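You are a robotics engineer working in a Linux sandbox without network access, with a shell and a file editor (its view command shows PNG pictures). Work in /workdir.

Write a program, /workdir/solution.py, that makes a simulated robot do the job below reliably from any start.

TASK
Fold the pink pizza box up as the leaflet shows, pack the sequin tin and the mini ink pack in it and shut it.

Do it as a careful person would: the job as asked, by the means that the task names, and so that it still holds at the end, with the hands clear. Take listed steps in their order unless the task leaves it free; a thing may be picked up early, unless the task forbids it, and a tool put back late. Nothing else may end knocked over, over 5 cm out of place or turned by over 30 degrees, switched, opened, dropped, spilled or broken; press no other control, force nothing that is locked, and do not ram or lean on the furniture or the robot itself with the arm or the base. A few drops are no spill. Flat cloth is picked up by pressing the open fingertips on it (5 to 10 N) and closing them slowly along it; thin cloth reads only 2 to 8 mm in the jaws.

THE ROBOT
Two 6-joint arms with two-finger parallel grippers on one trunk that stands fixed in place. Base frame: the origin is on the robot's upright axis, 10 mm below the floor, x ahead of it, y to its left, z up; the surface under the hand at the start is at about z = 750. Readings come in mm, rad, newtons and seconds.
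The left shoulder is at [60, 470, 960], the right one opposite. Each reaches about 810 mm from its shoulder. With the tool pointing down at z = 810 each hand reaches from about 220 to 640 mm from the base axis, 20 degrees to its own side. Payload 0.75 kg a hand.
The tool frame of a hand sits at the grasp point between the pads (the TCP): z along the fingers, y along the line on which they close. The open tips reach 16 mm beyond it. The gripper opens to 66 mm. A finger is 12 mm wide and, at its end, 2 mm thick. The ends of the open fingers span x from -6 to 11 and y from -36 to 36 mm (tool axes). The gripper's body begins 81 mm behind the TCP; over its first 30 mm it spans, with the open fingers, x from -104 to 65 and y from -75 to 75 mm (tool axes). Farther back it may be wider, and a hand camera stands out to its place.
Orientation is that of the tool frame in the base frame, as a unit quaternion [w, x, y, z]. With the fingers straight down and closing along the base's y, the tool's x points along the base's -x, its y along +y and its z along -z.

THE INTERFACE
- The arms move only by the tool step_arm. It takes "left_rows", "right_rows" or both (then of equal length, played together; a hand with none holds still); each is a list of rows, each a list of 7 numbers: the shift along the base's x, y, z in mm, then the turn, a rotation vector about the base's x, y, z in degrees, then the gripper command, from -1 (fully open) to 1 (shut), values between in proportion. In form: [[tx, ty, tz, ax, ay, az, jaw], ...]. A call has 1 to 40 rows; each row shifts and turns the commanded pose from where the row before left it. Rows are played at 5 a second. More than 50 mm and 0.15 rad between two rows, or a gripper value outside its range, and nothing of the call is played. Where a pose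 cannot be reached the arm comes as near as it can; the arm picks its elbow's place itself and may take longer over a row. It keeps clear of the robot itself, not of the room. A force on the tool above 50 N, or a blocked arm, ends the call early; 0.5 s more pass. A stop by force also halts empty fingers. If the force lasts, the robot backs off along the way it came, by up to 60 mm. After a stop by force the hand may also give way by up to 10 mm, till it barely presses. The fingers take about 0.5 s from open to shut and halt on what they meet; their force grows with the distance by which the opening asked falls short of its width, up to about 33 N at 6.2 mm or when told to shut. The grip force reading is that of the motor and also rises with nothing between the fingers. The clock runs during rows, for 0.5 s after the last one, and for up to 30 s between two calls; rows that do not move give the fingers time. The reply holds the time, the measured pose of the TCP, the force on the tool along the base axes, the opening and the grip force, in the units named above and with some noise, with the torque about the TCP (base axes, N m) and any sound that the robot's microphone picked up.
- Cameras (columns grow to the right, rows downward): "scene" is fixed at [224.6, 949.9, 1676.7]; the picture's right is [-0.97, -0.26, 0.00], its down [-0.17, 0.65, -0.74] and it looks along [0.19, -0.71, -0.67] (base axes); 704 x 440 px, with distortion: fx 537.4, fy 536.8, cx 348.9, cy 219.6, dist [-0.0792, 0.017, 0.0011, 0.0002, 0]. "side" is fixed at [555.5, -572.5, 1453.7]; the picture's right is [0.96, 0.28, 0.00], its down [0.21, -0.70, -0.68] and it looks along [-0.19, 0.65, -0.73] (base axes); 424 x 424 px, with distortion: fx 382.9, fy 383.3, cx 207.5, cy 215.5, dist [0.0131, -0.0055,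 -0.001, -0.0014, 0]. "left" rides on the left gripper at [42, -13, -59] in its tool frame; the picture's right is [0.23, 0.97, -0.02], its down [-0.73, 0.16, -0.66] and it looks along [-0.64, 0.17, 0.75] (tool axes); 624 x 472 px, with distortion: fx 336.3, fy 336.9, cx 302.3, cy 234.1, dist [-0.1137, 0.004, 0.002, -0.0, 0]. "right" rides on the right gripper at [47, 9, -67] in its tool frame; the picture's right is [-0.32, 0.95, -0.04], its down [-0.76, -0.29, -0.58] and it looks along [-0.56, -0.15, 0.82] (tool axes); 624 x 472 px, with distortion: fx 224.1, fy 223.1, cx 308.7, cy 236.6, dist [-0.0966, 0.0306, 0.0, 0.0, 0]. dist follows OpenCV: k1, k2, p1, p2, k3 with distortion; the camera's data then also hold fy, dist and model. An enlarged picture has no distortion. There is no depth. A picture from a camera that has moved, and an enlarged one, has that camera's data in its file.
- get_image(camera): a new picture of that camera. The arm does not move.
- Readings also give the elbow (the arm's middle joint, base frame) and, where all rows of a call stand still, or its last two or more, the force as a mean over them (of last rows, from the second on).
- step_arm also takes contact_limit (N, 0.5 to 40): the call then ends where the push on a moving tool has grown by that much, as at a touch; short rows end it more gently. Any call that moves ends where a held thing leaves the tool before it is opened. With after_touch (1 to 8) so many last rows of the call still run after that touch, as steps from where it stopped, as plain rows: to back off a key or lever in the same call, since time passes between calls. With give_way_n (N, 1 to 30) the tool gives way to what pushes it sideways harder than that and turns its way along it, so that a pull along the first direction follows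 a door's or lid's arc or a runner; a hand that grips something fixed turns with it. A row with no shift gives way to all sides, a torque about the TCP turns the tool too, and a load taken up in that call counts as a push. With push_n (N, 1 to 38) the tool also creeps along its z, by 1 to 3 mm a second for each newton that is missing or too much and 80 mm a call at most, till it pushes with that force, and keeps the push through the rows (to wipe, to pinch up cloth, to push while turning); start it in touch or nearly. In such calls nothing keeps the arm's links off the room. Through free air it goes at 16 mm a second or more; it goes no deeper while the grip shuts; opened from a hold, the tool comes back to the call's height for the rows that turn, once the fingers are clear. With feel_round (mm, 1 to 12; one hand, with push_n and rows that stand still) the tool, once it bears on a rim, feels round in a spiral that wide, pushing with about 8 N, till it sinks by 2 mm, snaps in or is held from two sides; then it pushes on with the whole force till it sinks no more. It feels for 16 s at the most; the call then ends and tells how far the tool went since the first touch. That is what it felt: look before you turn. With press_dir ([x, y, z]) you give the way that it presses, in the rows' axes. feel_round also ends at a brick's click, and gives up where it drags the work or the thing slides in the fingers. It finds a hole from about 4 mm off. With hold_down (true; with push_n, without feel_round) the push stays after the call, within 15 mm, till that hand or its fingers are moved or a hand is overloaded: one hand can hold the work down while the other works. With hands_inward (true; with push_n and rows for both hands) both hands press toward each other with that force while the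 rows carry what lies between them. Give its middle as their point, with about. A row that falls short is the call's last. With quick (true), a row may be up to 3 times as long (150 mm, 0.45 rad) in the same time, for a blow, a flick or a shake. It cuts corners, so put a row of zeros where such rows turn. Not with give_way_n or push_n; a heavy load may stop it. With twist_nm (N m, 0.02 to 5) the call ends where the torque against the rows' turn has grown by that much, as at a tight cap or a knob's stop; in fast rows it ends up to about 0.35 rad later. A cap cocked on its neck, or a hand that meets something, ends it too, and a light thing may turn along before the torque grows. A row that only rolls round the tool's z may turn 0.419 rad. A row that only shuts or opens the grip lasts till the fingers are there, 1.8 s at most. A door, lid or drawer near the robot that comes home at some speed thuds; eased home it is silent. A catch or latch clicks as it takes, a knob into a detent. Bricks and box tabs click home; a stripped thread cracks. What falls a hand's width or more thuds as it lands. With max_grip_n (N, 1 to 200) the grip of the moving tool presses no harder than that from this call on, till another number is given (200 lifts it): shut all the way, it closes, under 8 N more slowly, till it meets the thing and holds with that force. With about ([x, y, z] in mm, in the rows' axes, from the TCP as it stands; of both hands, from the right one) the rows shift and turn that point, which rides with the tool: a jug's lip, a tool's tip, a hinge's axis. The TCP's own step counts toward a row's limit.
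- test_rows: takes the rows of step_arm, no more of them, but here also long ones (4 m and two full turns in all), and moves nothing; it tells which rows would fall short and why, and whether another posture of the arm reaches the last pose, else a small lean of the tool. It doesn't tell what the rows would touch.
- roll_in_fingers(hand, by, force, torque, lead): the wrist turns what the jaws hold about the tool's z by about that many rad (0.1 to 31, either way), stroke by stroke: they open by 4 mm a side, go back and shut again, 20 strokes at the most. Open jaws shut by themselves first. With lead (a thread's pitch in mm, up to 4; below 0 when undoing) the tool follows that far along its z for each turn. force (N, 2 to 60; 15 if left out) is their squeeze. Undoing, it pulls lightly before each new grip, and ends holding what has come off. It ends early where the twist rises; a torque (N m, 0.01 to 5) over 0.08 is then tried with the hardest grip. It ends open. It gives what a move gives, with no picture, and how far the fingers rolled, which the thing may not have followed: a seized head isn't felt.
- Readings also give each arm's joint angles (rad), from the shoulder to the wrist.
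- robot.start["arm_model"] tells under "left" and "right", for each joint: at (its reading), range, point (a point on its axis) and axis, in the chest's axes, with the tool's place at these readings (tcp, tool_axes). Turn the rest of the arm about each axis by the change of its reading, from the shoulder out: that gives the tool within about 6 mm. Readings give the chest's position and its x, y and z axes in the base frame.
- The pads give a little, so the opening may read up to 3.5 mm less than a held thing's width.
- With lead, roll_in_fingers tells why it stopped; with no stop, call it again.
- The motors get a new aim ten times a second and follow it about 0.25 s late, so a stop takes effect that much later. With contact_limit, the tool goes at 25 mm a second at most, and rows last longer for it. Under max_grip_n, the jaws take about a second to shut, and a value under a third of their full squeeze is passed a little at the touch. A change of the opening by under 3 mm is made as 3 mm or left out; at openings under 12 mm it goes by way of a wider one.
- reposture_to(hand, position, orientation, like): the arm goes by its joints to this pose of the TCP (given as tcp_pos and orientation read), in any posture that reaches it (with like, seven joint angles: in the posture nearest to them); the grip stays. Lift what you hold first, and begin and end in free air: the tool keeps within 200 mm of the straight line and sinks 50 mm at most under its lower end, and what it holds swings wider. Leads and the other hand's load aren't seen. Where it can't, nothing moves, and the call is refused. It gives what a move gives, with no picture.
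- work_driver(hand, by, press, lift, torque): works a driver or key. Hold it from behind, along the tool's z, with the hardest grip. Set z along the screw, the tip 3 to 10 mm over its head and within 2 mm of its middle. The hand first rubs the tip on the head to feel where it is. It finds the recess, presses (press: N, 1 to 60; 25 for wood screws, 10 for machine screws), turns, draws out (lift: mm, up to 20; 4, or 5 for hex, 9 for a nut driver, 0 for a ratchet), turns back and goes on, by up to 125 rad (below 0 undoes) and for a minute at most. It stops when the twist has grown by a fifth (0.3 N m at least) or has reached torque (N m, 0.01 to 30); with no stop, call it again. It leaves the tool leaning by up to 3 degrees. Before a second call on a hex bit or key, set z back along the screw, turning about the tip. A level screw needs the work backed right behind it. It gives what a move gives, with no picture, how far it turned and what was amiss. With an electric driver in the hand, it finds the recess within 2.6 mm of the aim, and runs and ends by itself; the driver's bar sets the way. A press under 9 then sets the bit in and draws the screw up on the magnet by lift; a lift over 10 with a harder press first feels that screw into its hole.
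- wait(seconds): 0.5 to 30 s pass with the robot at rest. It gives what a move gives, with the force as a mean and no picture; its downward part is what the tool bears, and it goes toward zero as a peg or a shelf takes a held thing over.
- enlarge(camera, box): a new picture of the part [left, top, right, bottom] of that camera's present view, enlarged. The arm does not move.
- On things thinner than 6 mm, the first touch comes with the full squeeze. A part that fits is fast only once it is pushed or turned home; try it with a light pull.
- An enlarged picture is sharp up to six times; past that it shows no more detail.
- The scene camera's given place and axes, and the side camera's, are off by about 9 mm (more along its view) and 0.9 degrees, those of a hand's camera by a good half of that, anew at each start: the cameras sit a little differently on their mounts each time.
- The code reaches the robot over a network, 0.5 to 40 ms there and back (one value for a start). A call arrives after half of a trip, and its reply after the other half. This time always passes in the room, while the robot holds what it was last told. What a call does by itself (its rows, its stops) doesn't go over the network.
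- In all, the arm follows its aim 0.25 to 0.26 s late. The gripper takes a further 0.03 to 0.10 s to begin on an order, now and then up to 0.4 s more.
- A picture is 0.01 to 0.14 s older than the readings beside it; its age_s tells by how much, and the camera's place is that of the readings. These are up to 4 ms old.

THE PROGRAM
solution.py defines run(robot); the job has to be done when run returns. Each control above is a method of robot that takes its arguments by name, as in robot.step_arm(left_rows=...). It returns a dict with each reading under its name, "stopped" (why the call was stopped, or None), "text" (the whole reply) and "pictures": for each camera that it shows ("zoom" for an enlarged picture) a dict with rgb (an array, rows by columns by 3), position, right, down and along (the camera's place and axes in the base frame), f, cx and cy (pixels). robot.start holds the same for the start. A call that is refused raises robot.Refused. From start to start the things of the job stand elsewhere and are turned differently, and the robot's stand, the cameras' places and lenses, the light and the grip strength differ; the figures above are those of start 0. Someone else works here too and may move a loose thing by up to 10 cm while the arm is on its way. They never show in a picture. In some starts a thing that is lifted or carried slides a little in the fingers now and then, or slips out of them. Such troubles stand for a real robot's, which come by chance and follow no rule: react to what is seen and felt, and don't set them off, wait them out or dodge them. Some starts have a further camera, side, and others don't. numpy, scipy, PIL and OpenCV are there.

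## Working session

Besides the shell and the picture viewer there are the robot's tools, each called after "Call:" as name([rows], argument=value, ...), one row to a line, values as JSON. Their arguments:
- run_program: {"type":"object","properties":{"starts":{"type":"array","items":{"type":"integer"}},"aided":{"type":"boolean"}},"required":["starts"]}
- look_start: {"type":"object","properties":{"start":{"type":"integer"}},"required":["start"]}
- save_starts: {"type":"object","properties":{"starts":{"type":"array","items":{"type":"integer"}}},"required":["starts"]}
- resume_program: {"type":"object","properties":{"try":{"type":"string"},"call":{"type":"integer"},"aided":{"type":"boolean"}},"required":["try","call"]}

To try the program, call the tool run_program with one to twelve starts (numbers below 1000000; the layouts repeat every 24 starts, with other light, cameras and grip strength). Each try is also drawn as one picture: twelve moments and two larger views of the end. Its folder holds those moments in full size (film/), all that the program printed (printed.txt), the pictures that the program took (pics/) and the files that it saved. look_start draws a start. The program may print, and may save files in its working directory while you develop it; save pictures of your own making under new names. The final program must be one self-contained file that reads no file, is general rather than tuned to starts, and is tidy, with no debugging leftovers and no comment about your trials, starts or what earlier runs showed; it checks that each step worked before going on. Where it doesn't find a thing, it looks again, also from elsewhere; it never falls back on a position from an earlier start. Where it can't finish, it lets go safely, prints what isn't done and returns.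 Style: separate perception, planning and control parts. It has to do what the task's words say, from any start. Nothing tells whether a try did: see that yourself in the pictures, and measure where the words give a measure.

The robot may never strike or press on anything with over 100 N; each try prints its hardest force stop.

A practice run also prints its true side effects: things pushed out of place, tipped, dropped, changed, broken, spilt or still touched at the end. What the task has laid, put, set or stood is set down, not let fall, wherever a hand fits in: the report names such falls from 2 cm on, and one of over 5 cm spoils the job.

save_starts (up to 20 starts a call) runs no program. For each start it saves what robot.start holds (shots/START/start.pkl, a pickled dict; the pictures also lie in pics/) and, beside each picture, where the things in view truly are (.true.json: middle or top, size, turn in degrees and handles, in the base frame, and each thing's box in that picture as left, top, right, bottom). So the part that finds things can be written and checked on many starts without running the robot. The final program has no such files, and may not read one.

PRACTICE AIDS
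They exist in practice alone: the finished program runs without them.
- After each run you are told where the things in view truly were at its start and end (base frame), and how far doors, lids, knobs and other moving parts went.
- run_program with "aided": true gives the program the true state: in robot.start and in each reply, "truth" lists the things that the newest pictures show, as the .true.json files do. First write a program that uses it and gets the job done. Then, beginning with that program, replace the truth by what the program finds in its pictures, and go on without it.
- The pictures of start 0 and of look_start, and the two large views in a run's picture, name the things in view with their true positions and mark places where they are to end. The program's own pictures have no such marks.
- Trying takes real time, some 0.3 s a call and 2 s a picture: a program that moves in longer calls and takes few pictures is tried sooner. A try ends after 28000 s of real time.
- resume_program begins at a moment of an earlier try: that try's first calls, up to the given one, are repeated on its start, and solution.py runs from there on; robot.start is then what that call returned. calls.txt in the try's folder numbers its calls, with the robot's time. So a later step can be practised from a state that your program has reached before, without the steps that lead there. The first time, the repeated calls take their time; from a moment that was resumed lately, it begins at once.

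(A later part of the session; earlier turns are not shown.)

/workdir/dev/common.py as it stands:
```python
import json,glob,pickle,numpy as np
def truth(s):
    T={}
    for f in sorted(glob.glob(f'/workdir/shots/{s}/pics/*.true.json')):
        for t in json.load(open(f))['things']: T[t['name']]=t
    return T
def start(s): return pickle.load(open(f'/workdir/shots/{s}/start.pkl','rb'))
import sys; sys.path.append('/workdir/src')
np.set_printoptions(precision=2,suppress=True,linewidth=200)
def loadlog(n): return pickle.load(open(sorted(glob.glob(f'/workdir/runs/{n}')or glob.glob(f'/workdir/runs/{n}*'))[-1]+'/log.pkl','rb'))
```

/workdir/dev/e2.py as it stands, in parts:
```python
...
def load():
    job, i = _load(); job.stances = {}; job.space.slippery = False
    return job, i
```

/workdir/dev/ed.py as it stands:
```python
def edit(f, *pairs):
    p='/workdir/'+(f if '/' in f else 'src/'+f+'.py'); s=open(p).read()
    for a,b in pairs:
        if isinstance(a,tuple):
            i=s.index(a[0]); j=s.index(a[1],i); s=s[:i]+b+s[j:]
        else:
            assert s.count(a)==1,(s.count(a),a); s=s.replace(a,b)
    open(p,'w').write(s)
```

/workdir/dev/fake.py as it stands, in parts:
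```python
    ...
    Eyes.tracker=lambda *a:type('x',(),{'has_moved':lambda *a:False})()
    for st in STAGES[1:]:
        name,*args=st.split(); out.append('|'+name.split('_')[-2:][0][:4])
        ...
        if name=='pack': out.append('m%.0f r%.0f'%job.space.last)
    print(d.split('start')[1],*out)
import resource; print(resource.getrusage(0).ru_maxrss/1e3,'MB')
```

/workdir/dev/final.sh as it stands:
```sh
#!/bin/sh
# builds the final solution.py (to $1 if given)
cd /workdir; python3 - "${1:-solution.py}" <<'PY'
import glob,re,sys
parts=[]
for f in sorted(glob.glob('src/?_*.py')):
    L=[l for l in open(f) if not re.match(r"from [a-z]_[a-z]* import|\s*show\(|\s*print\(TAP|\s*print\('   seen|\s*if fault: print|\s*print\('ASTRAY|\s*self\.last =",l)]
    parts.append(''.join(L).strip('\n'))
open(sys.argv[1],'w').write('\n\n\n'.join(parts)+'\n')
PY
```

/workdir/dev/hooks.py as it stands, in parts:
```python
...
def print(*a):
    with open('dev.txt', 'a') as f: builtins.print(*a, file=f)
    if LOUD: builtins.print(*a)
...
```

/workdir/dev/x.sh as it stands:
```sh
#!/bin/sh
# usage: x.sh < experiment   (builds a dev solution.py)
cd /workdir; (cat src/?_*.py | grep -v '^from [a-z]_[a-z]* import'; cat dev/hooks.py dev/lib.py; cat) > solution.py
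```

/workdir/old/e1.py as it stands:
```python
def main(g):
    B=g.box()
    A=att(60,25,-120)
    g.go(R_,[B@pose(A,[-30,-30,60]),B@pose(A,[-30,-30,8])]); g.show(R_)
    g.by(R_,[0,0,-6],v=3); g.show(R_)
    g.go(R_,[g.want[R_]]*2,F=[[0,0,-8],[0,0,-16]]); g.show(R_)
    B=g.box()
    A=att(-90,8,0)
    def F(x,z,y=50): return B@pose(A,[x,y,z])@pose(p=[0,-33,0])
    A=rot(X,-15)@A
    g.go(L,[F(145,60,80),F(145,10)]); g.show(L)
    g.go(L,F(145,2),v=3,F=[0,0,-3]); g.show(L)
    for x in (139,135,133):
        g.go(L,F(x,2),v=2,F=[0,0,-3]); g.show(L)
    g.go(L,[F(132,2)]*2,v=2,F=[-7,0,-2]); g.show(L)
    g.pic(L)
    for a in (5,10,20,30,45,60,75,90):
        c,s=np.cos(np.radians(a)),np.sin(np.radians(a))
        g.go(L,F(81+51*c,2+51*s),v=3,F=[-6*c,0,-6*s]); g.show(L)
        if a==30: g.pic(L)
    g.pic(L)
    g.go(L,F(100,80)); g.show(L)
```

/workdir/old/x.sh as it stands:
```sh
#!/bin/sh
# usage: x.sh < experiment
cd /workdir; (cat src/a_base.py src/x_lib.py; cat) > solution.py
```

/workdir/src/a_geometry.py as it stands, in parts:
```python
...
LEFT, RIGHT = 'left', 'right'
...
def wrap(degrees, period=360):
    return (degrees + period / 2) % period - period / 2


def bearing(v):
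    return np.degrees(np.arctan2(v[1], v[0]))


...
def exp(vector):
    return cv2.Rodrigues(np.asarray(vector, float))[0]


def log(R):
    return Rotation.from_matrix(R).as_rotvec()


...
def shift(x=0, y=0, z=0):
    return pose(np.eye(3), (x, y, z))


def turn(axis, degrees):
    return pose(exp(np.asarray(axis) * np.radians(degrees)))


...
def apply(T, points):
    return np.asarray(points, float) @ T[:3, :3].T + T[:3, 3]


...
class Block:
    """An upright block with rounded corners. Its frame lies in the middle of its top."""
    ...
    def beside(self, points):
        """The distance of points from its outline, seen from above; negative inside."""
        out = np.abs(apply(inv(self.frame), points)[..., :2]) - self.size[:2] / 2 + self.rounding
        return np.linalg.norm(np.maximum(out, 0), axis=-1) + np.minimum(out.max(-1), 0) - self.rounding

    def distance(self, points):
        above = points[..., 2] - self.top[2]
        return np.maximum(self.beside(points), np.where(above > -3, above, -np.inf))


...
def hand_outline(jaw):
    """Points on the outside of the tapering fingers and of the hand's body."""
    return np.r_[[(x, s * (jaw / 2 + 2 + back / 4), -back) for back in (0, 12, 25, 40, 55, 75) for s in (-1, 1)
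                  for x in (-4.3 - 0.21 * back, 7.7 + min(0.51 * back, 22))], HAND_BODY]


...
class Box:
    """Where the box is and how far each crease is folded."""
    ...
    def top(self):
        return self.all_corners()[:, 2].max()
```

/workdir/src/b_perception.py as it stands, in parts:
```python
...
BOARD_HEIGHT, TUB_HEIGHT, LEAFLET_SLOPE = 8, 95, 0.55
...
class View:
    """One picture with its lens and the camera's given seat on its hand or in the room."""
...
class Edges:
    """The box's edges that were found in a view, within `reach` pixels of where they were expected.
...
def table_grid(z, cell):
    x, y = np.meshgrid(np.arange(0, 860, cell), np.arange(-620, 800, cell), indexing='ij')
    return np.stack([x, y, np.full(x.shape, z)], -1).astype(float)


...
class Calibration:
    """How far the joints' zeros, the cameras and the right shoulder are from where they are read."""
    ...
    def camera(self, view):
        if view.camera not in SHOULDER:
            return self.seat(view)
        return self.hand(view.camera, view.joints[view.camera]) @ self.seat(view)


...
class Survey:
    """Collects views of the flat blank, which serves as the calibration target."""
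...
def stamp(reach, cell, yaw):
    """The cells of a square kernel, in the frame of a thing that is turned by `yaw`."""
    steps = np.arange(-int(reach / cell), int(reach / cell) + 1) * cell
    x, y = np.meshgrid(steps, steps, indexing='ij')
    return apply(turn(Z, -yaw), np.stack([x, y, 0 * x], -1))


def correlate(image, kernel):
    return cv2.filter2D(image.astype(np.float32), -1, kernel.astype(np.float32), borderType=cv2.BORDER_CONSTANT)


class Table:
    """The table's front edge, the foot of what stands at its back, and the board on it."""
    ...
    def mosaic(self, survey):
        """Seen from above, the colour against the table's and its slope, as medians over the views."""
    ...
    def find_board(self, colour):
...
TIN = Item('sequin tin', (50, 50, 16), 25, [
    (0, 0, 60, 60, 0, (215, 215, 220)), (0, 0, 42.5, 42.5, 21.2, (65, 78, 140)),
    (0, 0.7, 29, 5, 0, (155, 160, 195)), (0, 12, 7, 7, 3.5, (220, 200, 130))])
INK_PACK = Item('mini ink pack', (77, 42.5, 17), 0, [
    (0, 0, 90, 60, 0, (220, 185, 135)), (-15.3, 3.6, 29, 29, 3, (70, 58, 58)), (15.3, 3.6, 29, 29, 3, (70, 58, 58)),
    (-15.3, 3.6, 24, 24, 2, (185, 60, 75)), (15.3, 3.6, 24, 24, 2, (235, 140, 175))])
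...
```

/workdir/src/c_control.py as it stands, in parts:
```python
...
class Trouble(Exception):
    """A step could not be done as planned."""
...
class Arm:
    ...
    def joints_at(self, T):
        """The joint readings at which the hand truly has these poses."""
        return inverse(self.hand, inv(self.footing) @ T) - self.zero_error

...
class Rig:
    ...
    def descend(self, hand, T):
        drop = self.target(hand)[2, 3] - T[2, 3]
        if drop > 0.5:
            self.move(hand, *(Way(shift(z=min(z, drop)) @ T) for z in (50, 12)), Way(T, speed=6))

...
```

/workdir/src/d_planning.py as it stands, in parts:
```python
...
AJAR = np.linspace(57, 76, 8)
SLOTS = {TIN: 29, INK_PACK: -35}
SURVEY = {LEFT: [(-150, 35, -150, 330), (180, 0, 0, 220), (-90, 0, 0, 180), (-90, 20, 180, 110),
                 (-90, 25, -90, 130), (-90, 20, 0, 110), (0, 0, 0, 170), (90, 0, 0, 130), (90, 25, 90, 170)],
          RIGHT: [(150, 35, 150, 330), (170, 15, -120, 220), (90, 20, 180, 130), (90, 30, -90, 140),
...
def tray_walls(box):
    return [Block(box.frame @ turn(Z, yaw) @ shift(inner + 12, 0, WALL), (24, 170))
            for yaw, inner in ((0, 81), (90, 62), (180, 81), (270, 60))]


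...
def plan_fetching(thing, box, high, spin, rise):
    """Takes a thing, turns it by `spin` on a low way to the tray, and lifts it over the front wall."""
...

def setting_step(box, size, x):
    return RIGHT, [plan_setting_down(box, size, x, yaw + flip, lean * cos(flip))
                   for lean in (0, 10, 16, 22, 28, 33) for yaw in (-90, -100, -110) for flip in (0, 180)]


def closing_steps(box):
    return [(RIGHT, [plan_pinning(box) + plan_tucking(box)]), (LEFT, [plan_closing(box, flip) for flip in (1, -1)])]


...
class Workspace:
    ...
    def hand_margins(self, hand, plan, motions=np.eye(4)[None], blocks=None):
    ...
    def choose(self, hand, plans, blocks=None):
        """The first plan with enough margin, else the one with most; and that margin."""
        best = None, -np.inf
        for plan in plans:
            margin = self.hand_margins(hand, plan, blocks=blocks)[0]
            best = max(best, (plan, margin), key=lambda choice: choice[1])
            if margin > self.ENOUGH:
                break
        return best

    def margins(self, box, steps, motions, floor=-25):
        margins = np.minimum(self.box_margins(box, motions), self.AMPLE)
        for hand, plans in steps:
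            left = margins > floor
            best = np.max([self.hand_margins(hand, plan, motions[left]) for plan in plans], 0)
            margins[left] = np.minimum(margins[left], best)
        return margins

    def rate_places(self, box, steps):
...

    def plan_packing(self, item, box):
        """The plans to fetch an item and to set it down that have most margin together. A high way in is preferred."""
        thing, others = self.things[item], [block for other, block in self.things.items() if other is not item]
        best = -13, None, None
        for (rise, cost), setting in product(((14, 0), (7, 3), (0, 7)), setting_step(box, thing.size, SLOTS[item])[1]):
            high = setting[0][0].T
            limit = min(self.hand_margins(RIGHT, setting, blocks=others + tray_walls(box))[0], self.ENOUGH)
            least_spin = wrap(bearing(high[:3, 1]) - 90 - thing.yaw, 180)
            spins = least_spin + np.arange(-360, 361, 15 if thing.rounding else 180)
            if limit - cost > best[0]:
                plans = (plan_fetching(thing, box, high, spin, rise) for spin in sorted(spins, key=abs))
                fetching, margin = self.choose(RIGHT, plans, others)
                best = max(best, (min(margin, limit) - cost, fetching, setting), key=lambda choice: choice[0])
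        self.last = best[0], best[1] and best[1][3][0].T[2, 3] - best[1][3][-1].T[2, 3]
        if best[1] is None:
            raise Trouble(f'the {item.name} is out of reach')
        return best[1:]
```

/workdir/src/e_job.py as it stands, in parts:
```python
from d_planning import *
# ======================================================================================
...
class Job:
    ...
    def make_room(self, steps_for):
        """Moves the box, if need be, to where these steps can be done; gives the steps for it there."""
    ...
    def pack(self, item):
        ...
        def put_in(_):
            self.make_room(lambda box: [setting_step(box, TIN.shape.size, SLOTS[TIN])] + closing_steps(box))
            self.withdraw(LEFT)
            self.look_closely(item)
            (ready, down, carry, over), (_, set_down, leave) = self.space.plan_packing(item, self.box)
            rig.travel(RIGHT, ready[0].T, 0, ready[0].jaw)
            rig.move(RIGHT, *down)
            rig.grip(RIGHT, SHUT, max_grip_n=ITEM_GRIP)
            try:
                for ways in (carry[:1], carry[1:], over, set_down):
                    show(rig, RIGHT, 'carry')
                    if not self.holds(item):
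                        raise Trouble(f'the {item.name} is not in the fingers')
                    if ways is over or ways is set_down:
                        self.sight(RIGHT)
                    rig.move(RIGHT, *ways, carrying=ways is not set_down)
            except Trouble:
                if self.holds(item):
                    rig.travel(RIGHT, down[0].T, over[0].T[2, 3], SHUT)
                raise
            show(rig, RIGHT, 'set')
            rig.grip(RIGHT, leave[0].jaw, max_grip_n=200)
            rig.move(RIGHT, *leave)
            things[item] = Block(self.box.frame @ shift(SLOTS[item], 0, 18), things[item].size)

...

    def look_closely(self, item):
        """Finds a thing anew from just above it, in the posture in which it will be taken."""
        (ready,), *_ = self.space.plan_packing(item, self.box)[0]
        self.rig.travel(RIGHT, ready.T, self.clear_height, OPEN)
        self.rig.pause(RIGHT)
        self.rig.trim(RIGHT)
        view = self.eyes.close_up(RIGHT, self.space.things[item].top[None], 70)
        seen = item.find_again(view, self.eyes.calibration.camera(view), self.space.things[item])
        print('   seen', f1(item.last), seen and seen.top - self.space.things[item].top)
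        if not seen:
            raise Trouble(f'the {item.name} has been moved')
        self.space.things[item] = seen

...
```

```bash
cd /workdir/dev; sed "s/^    print(d.split('start')\[1\],\*out)/    exec(open('\/workdir\/dev\/t.py').read())/" fake.py > fake2.py; sed -i "s/for st in STAGES\[1:\]/for st in STAGES[1:8]/" fake2.py; cat > t.py <<'EOF'
sp=job.space; item=G['INK_PACK']; th=sp.things[item]; box=job.box; others=[b for o,b in sp.things.items() if o is not item]
print(d,th.top,th.yaw,th.size,sp.table.board.top,sp.table.z,[round(box[k]) for k in('x','y','yaw')])
rows=[]
for setting in setting_step(box,th.size,SLOTS[item])[1]:
    high=setting[0][0].T; lim=sp.hand_margins(RIGHT,setting,blocks=others+tray_walls(box))[0]
    for spin in wrap(bearing(high[:3,1])-90-th.yaw,180)+np.arange(-360,361,180):
        p=plan_fetching(th,box,high,spin,14); m=sp.hand_margins(RIGHT,p,blocks=others)[0]
        rows.append((min(lim,m),lim,m,spin,bearing(high[:3,1])-90,np.degrees(np.arccos(-high[2,2])),p))
rows.sort(key=lambda r:-r[0]-.001*r[1])
for r in rows[:4]:
    print(np.round(r[:6])); p=r[6]
    for w in (p[0][0],p[1][0],p[2][0],p[2][6],p[2][-1],p[3][0],p[3][-1])[:7 if r is rows[0] else 0]:
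        P=apply(w.T,hand_outline(58)); print('   ',w.T[:3,3].round(),np.degrees(sp.arms[RIGHT].joints_at(w.T)).round(),'tab %.0f'%sp.table.distance(P).min(),P[sp.table.distance(P).argmin()].round(),'plat %.0f'%np.maximum(P[:,0]-183,P[:,2]-848).min())
EOF
export OMP_NUM_THREADS=1 OPENBLAS_NUM_THREADS=1; (python3 fake2.py '059_start15' > /tmp/o0 2>&1 & python3 fake2.py 069_start121 > /tmp/o1 2>&1; wait); cat /tmp/o0 /tmp/o1; grep -h "item MIP" ../runs/059_start15/dev.txt
```

```text
/workdir/runs/059_start15 [ 377.4 -285.7  764.1] -137.23019431538376 [78.  43.1 17.2] [ 586.  -296.   745.8] 737.8423717870234 [374, 140, -12]
[ -27.   -8.  -27.  375. -122.   33.]
    [ 377. -286.  788.] [ 26.  13. 142. 123.   9.  40.] tab 67 [ 409. -294.  886.] plat 73
    [ 377. -286.  753.] [ 26.  21. 142. 144.  15.  18.] tab 72 [ 409. -294.  851.] plat 73
    [ 377. -286.  778.] [ 26.  15. 142. 131.  11.  32.] tab 68 [ 409. -294.  876.] plat 73
    [ 342. -119.  778.] [ 56.  58.  55.  -9.  98. -11.] tab 105 [436. -88. 851.] plat 105
    [313.  19. 778.] [  65.   35.  100.  -20.   10. -157.] tab 185 [355. -55. 868.] plat 31
    [313.  19. 822.] [  65.   30.  100.  -14.   16. -162.] tab 185 [355. -55. 911.] plat 33
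    [341. 151. 808.] [  69.   55.   53.  -11.   37. -164.] tab 231 [370.  56. 881.] plat 59
[ -33.    5.  -33. -145. -102.   33.]
[ -33.   -8.  -33.  195. -122.   33.]
[ -34.    5.  -34. -145. -102.   28.]
167.464 MB
/workdir/runs/069_start121 [352.7 -21.8 772.2] 96.5668595102422 [78.5 43.3 17.3] [393.3 -21.8 753.5] 745.4746664829245 [290, 160, -4]
[ -6.  -6.   6. -11. -94.  22.]
    [353. -22. 796.] [ 48.  37.  87.  28.  45. 114.] tab 41 [322. -29. 795.] plat 98
    [353. -22. 761.] [ 48.  41.  87.  30.  41. 112.] tab 6 [322. -29. 760.] plat 98
    [353. -22. 786.] [ 48.  38.  87.  29.  43. 114.] tab 31 [322. -29. 785.] plat 98
    [294.   7. 786.] [ 57.  35.  92.  25.  37. 129.] tab 31 [264.   3. 785.] plat 37
    [246.  32. 786.] [ 64.  34.  93.  19.  33. 146.] tab 31 [277.  26. 785.] plat 10
    [246.  32. 829.] [ 64.  30.  92.  17.  39. 148.] tab 74 [215.  30. 828.] plat 20
    [255. 166. 815.] [ 69.  59.  38.  11.  62. 159.] tab 94 [294. 137. 848.] plat 25
[ -6.  -6.   5. -11.  86.  22.]
[ -7.  -7.   6. -11. -94.  28.]
[ -7.  -7.   4. -11.  86.  28.]
145.496 MB
72  item MIP [0.43, 0.25, 0.75, 0.79] err -0.4 0.9 1.5 w0.1 in box 217 -314 25
530  item MIP [0.88, 0.83] err -0.6 -0.3 2.1 w0.8 in box 81 -409 26
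553  item MIP [0.89, 0.83] err -1.0 -0.0 2.5 w0.7 in box 81 -409 27
582  item MIP [0.65, 0.87] err 0.4 0.7 1.5 w1.1 in box -34 0 20
```

```bash
cd /workdir/dev; cat > e.py <<'EOF'
from ed import edit
edit('d_planning',
("def setting_step(box, size, x):","def setting_step(box, size, x, leans=SETTING_LEANS):"),
("for lean in (0, 10, 16, 22, 28, 33) for yaw","for lean in leans for yaw"),
("SLOTS = {TIN: 29, INK_PACK: -35}\n","SLOTS = {TIN: 29, INK_PACK: -35}\nSETTING_LEANS = 0, 10, 16, 22, 28, 33\n"),
("    def plan_packing(self, item, box):\n","    def rate_packing(self, item, box):\n"),
('The plans to fetch an item and to set it down that have most margin together. A high way in is preferred.','The best plans to fetch an item and to set it down, after their margin. A high way in is preferred.'),
(("        if best[1] is None:\n            raise Trouble(f'the {item.name} is out","        return best[1:]"),'''        return best

    def can_pack(self, box):
        return all(self.rate_packing(item, box)[0] > -8 for item in self.things if item not in self.packed)

    def plan_packing(self, item, box):
        best = self.rate_packing(item, box)
        if best[1] is None:
            raise Trouble(f'the {item.name} is out of reach')
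'''))
edit('e_job',
("            self.make_room(lambda box: [setting_step(box, TIN.shape.size, SLOTS[TIN])] + closing_steps(box))\n","            self.bring_within_reach()\n"),
("    def look_closely(self, item):",'''    def bring_within_reach(self):
        """Moves the box to where it can be packed and, if that can be had, shut as well."""
        for count, closing in ((6, True), (4, True), (3, False), (1, False)):
            self.make_room(lambda box: [setting_step(box, TIN.shape.size, SLOTS[TIN], SETTING_LEANS[:count])]
                           + closing_steps(box) * closing)
            if self.space.can_pack(self.box):
                return

    def look_closely(self, item):'''))
EOF
python3 e.py; ./x.sh < e1.py; sed -i "s/^    for st in STAGES\[1:\]:/    if os.environ.get('JOG'):\n        rs=np.random.RandomState(int(os.environ['JOG'])+int(d.split('start')[1]))\n        it=G['INK_PACK']; t=job.space.things[it]; job.space.things[it]=Block(t.frame@turn(Z,rs.uniform(0,180)),t.size)\n&/" fake.py
export OMP_NUM_THREADS=1 OPENBLAS_NUM_THREADS=1; ( (timeout 570 python3 fake.py '059_start15' 069_start121;  JOG=1 timeout 400 python3 -u fake.py '069*')  > /tmp/o0 2>&1 &  JOG=1 timeout 570 python3 -u fake.py '064*' > /tmp/o1 2>&1; wait); cat /tmp/o0 /tmp/o1 | sed -E 's/\|side.*\|fold[^|]*\|pack/pack/' | cut -c1-200
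```

```text
15 pack >362 80 -4 m5 r14 |pack m5 r14 |shut
121 pack >290 160 -4 m4 r14 |pack m-6 r14 |shut
166.768 MB
10 pack >350 120 -4 m5 r14 |pack m5 r14 |shut
121 pack >314 140 4 m4 r14 |pack m5 r14 |shut
21 pack >386 100 -4 m5 r14 |pack m5 r14 |shut
24 pack >374 120 -4 m-0 r14 |pack m4 r14 |shut
28 pack m5 r14 |pack m5 r14 |shut
3 pack >362 120 -4 m5 r14 |pack m5 r14 |shut
30 pack m5 r14 |pack m4 r14 |shut
31 pack >386 100 -4 m4 r14 |pack m4 r14 |shut
33 pack >350 120 -4 m3 r14 |pack m5 r14 |shut
47 pack >398 100 -4 m4 r14 |pack m4 r14 |shut
98 pack >362 120 -4 m5 r14 |pack m3 r14 |shut
183.744 MB
10 pack m5 r14 |pack m5 r14 |shut
13 pack >326 140 -12 m5 r14 |pack m4 r14 |shut
14 pack >386 100 -4 m5 r14 |pack m5 r14 |shut
16 pack >374 120 -4 m3 r14 |pack m4 r14 |shut
17 pack >362 120 -4 m2 r14 |pack m4 r14 |shut
19 pack m4 r14 |pack m5 r14 |shut
20 pack >338 120 -4 m2 r14 |pack m5 r14 |shut
21 pack >386 100 -4 m5 r14 |pack m5 r14 |shut
22 pack >350 120 -4 m2 r14 |pack m4 r14 |shut
23 pack >386 100 -4 m2 r14 |pack m4 r14 |shut
3 pack >362 120 -4 m5 r14 |pack m5 r14 |shut
5 pack m4 r14 |pack m4 r14 |shut
182.524 MB
```

```bash
cd /workdir/dev; cat > t.py <<'EOF'
from common import *
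from d_planning import *
for f in sorted(glob.glob('/tmp/ds/*.pkl'))[int(sys.argv[1])::2]:
    raw,err,vals=pickle.load(open(f,'rb')); s=Survey(); s.calibration,s.blank=Calibration(err),Box(vals); n=int(f[:-4].split('start')[1])
    for r in raw:
        v=View(*r)
        if v.camera in err: s.found.append(Edges(v,s.calibration.camera(v),s.blank,3))
    t=Table(s); T=truth(n%24); b=T['small project board']; off=s.blank.frame[:2,3]-T['pink pizza box']['centre'][:2]
    print(n,(t.board.top[:2]-off-b['centre'][:2]).round().astype(int),np.sort(t.board.size).round().astype(int),end='; ',flush=True)
print(b['size'])
EOF
export OMP_NUM_THREADS=1 OPENBLAS_NUM_THREADS=1; python3 t.py 0 > /tmp/o0 & python3 t.py 1 > /tmp/o1; wait; cat /tmp/o0 /tmp/o1
```

```text
0 [ 0 -5] [166 217]; 6 [-29   3] [135 148]; 1 [ 2 -2] [160 220]; 11 [ -2 -10] [171 198]; 18 [ 3 -4] [164 192]; 8 [ 1 -6] [139 215]; 13 [ 6 -3] [144 206]; 12 [ 7 24] [105 211]; 7 [30 34] [ 83 151]; 4 [222 -66] [104 272]; 15 [227 -22] [108 376]; Traceback (most recent call last):
  File "/workdir/dev/t.py", line 8, in <module>
    t=Table(s); T=truth(n%24); b=T['small project board']; off=s.blank.frame[:2,3]-T['pink pizza box']['centre'][:2]
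                                 ~^^^^^^^^^^^^^^^^^^^^^^^
KeyError: 'small project board'
Traceback (most recent call last):
  File "/workdir/dev/t.py", line 8, in <module>
    t=Table(s); T=truth(n%24); b=T['small project board']; off=s.blank.frame[:2,3]-T['pink pizza box']['centre'][:2]
                                 ~^^^^^^^^^^^^^^^^^^^^^^^
KeyError: 'small project board'
```

```bash
cd /workdir/dev; cat > t.py <<'EOF'
from common import *
from d_planning import *
import os
os.makedirs('/tmp/mo',exist_ok=True)
for f in sorted(glob.glob('/tmp/ds/*.pkl'))[int(sys.argv[1])::2]:
    raw,err,vals=pickle.load(open(f,'rb')); s=Survey(); s.calibration,s.blank=Calibration(err),Box(vals); n=int(f[:-4].split('start')[1])
    for r in raw:
        v=View(*r)
        if v.camera in err and v.camera!='side': s.found.append(Edges(v,s.calibration.camera(v),s.blank,3))
    t=Table(s); T={}
    for _,_,r in pickle.load(open('/workdir/runs/'+f[8:-4]+'/log.pkl','rb'))[:58]: T.update({x['name']:x for x in r.get('truth',[])})
    pickle.dump((t.mosaic(s)[0],T,vals),open(f'/tmp/mo/{n}.pkl','wb'))
EOF
export OMP_NUM_THREADS=1 OPENBLAS_NUM_THREADS=1; python3 t.py 0 > /tmp/o0 & python3 t.py 1 > /tmp/o1; wait; cat > bd.py <<'EOF'
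"""board finder on /tmp/mo mosaics"""
from common import *
from d_planning import *
ims=[]
for f in sorted(glob.glob('/tmp/mo/*.pkl'),key=lambda f:int(f[8:-4])):
    col,T,vals=pickle.load(open(f,'rb')); t=Table.__new__(Table); t.z=vals['z']-.8; t.grid=table_grid(t.z,4); B=t.find_board(col)
    b=T['small project board']; off=np.r_[np.array([vals['x'],vals['y']])-T['pink pizza box']['centre'][:2],0]
    tb=Block(shift(*b['centre']+off)@turn(Z,b['yaw']),b['size']); a,c=B.beside(t.grid)<0,tb.beside(t.grid)<0; iou=(a&c).sum()/(a|c).sum()
    print(f[8:-4],'%.2f'%iou,*(np.median(col[c],0).round(2) if len(sys.argv)>1 else ()),end='; ')
    if iou<.72:
        g=np.clip(170*np.exp(col[...,::-1]),0,255).astype(np.uint8)
        for m,k in((a,(0,0,255)),): g[m&~(cv2.erode(m.astype(np.uint8),np.ones((3,3)))>0)]=k
        g=cv2.resize(g[30:190,10:200],None,fx=1.6,fy=1.6); cv2.putText(g,f[8:-4],(3,14),0,.5,(0,255,255)); ims.append(g)
while len(ims)%4: ims.append(ims[0]*0)
if ims: cv2.imwrite('a.png',np.vstack([np.hstack(ims[i:i+4]) for i in range(0,len(ims),4)]))
print(b['size'])
EOF
python3 bd.py 1
```

```text
0 0.86 -0.61 -0.45 -0.42; 1 0.94 -0.47 -0.26 -0.2; 2 0.91 -0.84 -0.65 -0.71; 3 0.89 -0.68 -0.52 -0.53; 4 0.00 -0.44 -0.36 -0.28; 5 0.88 -0.72 -0.57 -0.56; 6 0.61 -0.38 -0.3 -0.24; 7 0.66 -0.48 -0.39 -0.3; 8 0.91 -0.38 -0.28 -0.08; 9 0.96 -0.52 -0.38 -0.32; 10 0.89 -0.74 -0.55 -0.55; 11 0.84 -0.58 -0.42 -0.44; 12 0.65 -0.55 -0.42 -0.22; 13 0.87 -0.59 -0.4 -0.31; 14 0.21 -0.37 -0.28 -0.14; 15 0.00 -0.77 -0.59 -0.63; 16 0.93 -0.47 -0.34 -0.34; 17 0.90 -0.59 -0.43 -0.44; 18 0.91 -0.48 -0.34 -0.32; 19 0.00 -0.65 -0.43 -0.46; 20 0.89 -0.57 -0.34 -0.28; 21 0.84 -0.64 -0.53 -0.51; 22 0.94 -0.67 -0.52 -0.46; 23 0.92 -0.66 -0.49 -0.44; 24 0.38 -0.58 -0.5 -0.45; 28 0.00 -0.63 -0.44 -0.41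; 30 0.92 -0.69 -0.58 -0.54; 31 0.83 -0.51 -0.39 -0.31; 32 0.90 -0.51 -0.38 -0.43; 33 0.94 -0.6 -0.48 -0.42; 47 0.89 -0.49 -0.3 -0.32; 98 0.85 -0.65 -0.51 -0.53; 121 0.90 -0.62 -0.46 -0.31; [157.0, 209.0, 8.0]
```

View /workdir/dev/a.png

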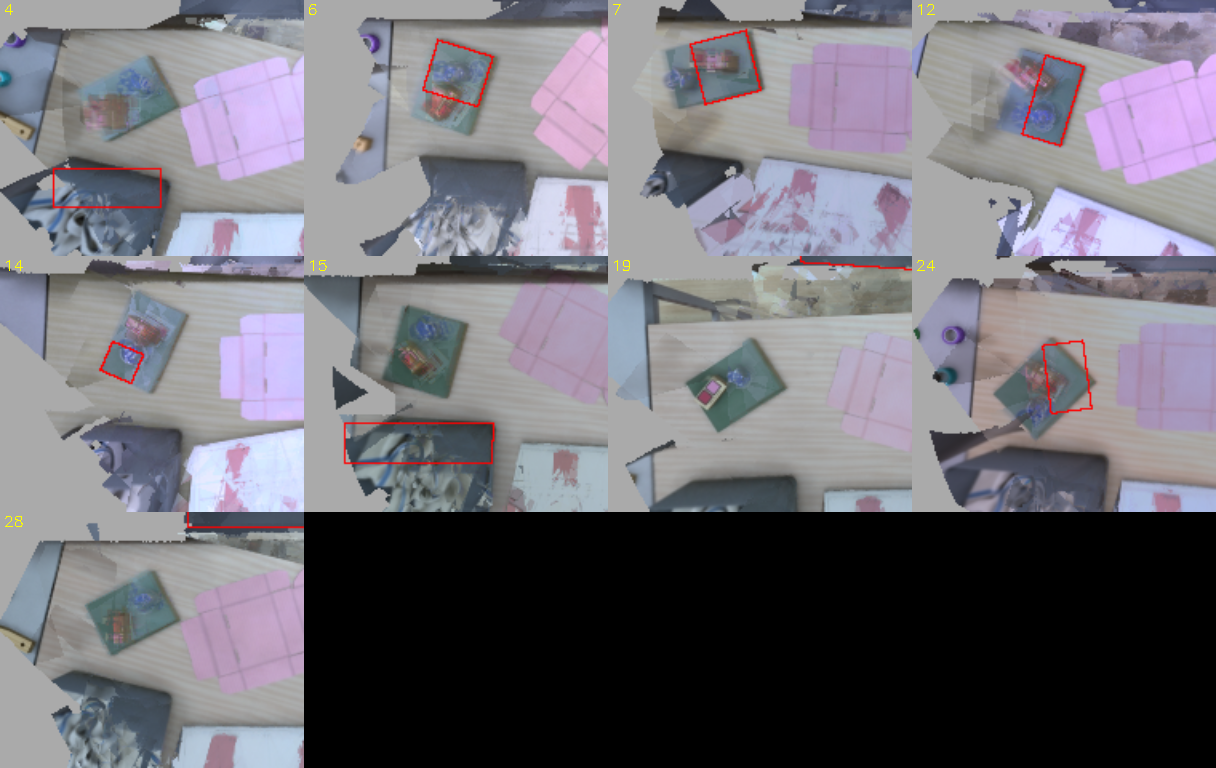

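```bash
cd /workdir/dev; python3 - <<'EOF'
from common import *
print(sorted({tuple(int(v) for v in pickle.load(open(f,'rb'))[1]['small project board']['size']) for f in glob.glob('/tmp/mo/*.pkl')}))
EOF
cat > e.py <<'EOF'
from ed import edit
edit('b_perception',
("BOARD_HEIGHT, TUB_HEIGHT, LEAFLET_SLOPE = 8, 95, 0.55\n","BOARD_SIZE, BOARD_HEIGHT = np.array([157, 209]), 8\nTUB_HEIGHT, LEAFLET_SLOPE = 95, 0.55\n"),
(("    def find_board(self, colour):","    @staticmethod\n    def find_front"),
'''    def find_board(self, colour):
        """The rectangle of about the board's size that is darkest within and has most bare table round it."""
        dark = np.clip(-(colour[..., 0] + 0.2) / 0.1, -1, 1) * colour.any(-1)
        best = 0.6, Block(shift(), (0, 0))
        for yaw, scale in product(range(0, 180, 4), (0.94, 1, 1.06)):
            beside = Block(shift(), scale * BOARD_SIZE).beside(stamp(165, self.CELL, yaw))
            within, ring = beside < 0, (beside > 0) & (beside < 20)
            score = correlate(dark, within / within.sum() - ring / ring.sum())
            if score.max() > best[0]:
                top = self.grid.reshape(-1, 3)[score.argmax()] + BOARD_HEIGHT * Z
                best = score.max(), Block(shift(*top) @ turn(Z, yaw), scale * BOARD_SIZE)
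        return best[1]

'''))
EOF
python3 e.py; python3 bd.py
```

```text
[(139, 205, 8), (140, 191, 9), (141, 206, 8), (143, 214, 7), (147, 198, 8), (147, 202, 8), (148, 213, 8), (150, 193, 8), (151, 194, 8), (152, 203, 8), (152, 205, 9), (153, 202, 7), (154, 188, 8), (155, 203, 8), (156, 201, 8), (157, 209, 8), (158, 194, 8), (158, 198, 9), (158, 207, 8), (158, 208, 9), (160, 190, 8), (161, 190, 8), (162, 197, 7), (162, 212, 7)]
0 0.85; 1 0.88; 2 0.85; 3 0.89; 4 0.81; 5 0.86; 6 0.85; 7 0.84; 8 0.88; 9 0.85; 10 0.79; 11 0.63; 12 0.88; 13 0.77; 14 0.83; 15 0.81; 16 0.84; 17 0.92; 18 0.87; 19 0.90; 20 0.85; 21 0.81; 22 0.88; 23 0.83; 24 0.85; 28 0.82; 30 0.84; 31 0.86; 32 0.79; 33 0.85; 47 0.83; 98 0.84; 121 0.89; [157.0, 209.0, 8.0]
```

```bash
cd /workdir/dev; cat > e.py <<'EOF'
from ed import edit
edit('b_perception',
("np.array([157, 209]), 8","(155, 205), 8"),
(("    def find_board(self, colour):","    @staticmethod\n    def find_front"),
'''    def find_board(self, colour):
        """The rectangle of about the board's size that is darkest and greenest within, with bare table round it."""
        def block(x):
            return Block(shift(*x[:2], self.z + BOARD_HEIGHT) @ turn(Z, x[2]), BOARD_SIZE + x[3:])

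        def spot(yaw):
            beside = Block(shift(), BOARD_SIZE).beside(stamp(160, self.CELL, yaw))
            within, ring = beside < 0, (beside > 0) & (beside < 20)
            score = correlate(like, within / within.sum() - ring / ring.sum())
            return score.max(), *self.grid.reshape(-1, 3)[score.argmax(), :2], yaw, 0, 0

        def cost(x):
            beside = block(x).beside(self.grid) / 8
            return (like * beside * np.exp(-beside ** 2)).sum() + ((x[3:] / 7) ** 2).sum()

        like = np.clip(-colour[..., 0] / 0.4, 0, 1) + np.clip((colour[..., 1] - colour[..., 0]) / 0.14, 0, 1)
        score, *start = max(map(spot, range(0, 180, 5)))
        return block(descend(cost, start).x) if score > 0.5 else Block(shift(), (0, 0))

'''))
EOF
python3 e.py; sed -i "s/print(f\[8:-4\],'%.2f'%iou,/P=place_points(Box(vals),EDGE_PANEL,EDGE_POINT); print(f[8:-4],'%.2f'%iou,'%.0f%+.0f'%(tb.beside(P).min(),B.beside(P).min()-tb.beside(P).min()),/" bd.py; time python3 bd.py
```

```text
0 0.90 54-2; 1 0.92 -13-2; 2 0.92 121-1; 3 0.91 106-1; 4 0.82 4-3; 5 0.89 29-1; 6 0.90 114-0; 7 0.91 69-2; 8 0.92 50+0; 9 0.92 66+3; 10 0.91 69-3; 11 0.74 99-3; 12 0.90 32+2; 13 0.85 -27-2; 14 0.93 95+0; 15 0.88 81+1; 16 0.96 42+0; 17 0.91 85+2; 18 0.91 -28+3; 19 0.91 102+1; 20 0.90 37+0; 21 0.89 59-3; 22 0.94 40-1; 23 0.93 113-1; 24 0.95 54+0; 28 0.89 5-3; 30 0.90 114+0; 31 0.89 69+3; 32 0.90 50-2; 33 0.94 66+1; 47 0.91 113+1; 98 0.88 121+5; 121 0.92 -13-2; [157.0, 209.0, 8.0]
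real	0m36.580s
user	0m36.376s
sys	0m0.256s
```

```bash
cd /workdir/dev; ./x.sh < e1.py; ./final.sh /tmp/final.py; python3 lint.py | head -4; df -h /workdir | tail -1
```

```text
unused ['run', '__getitem__']
undefined set()
long []
["print('Trying again:', trouble)", "print(f'Stopped: {trouble}. Not done: ' + '; '.join(name for name, _ in stages[number:]) + '.')", "print('The box is folded, packed and shut.')"]
/dev/vda        252G   19G   63G  23% /
```

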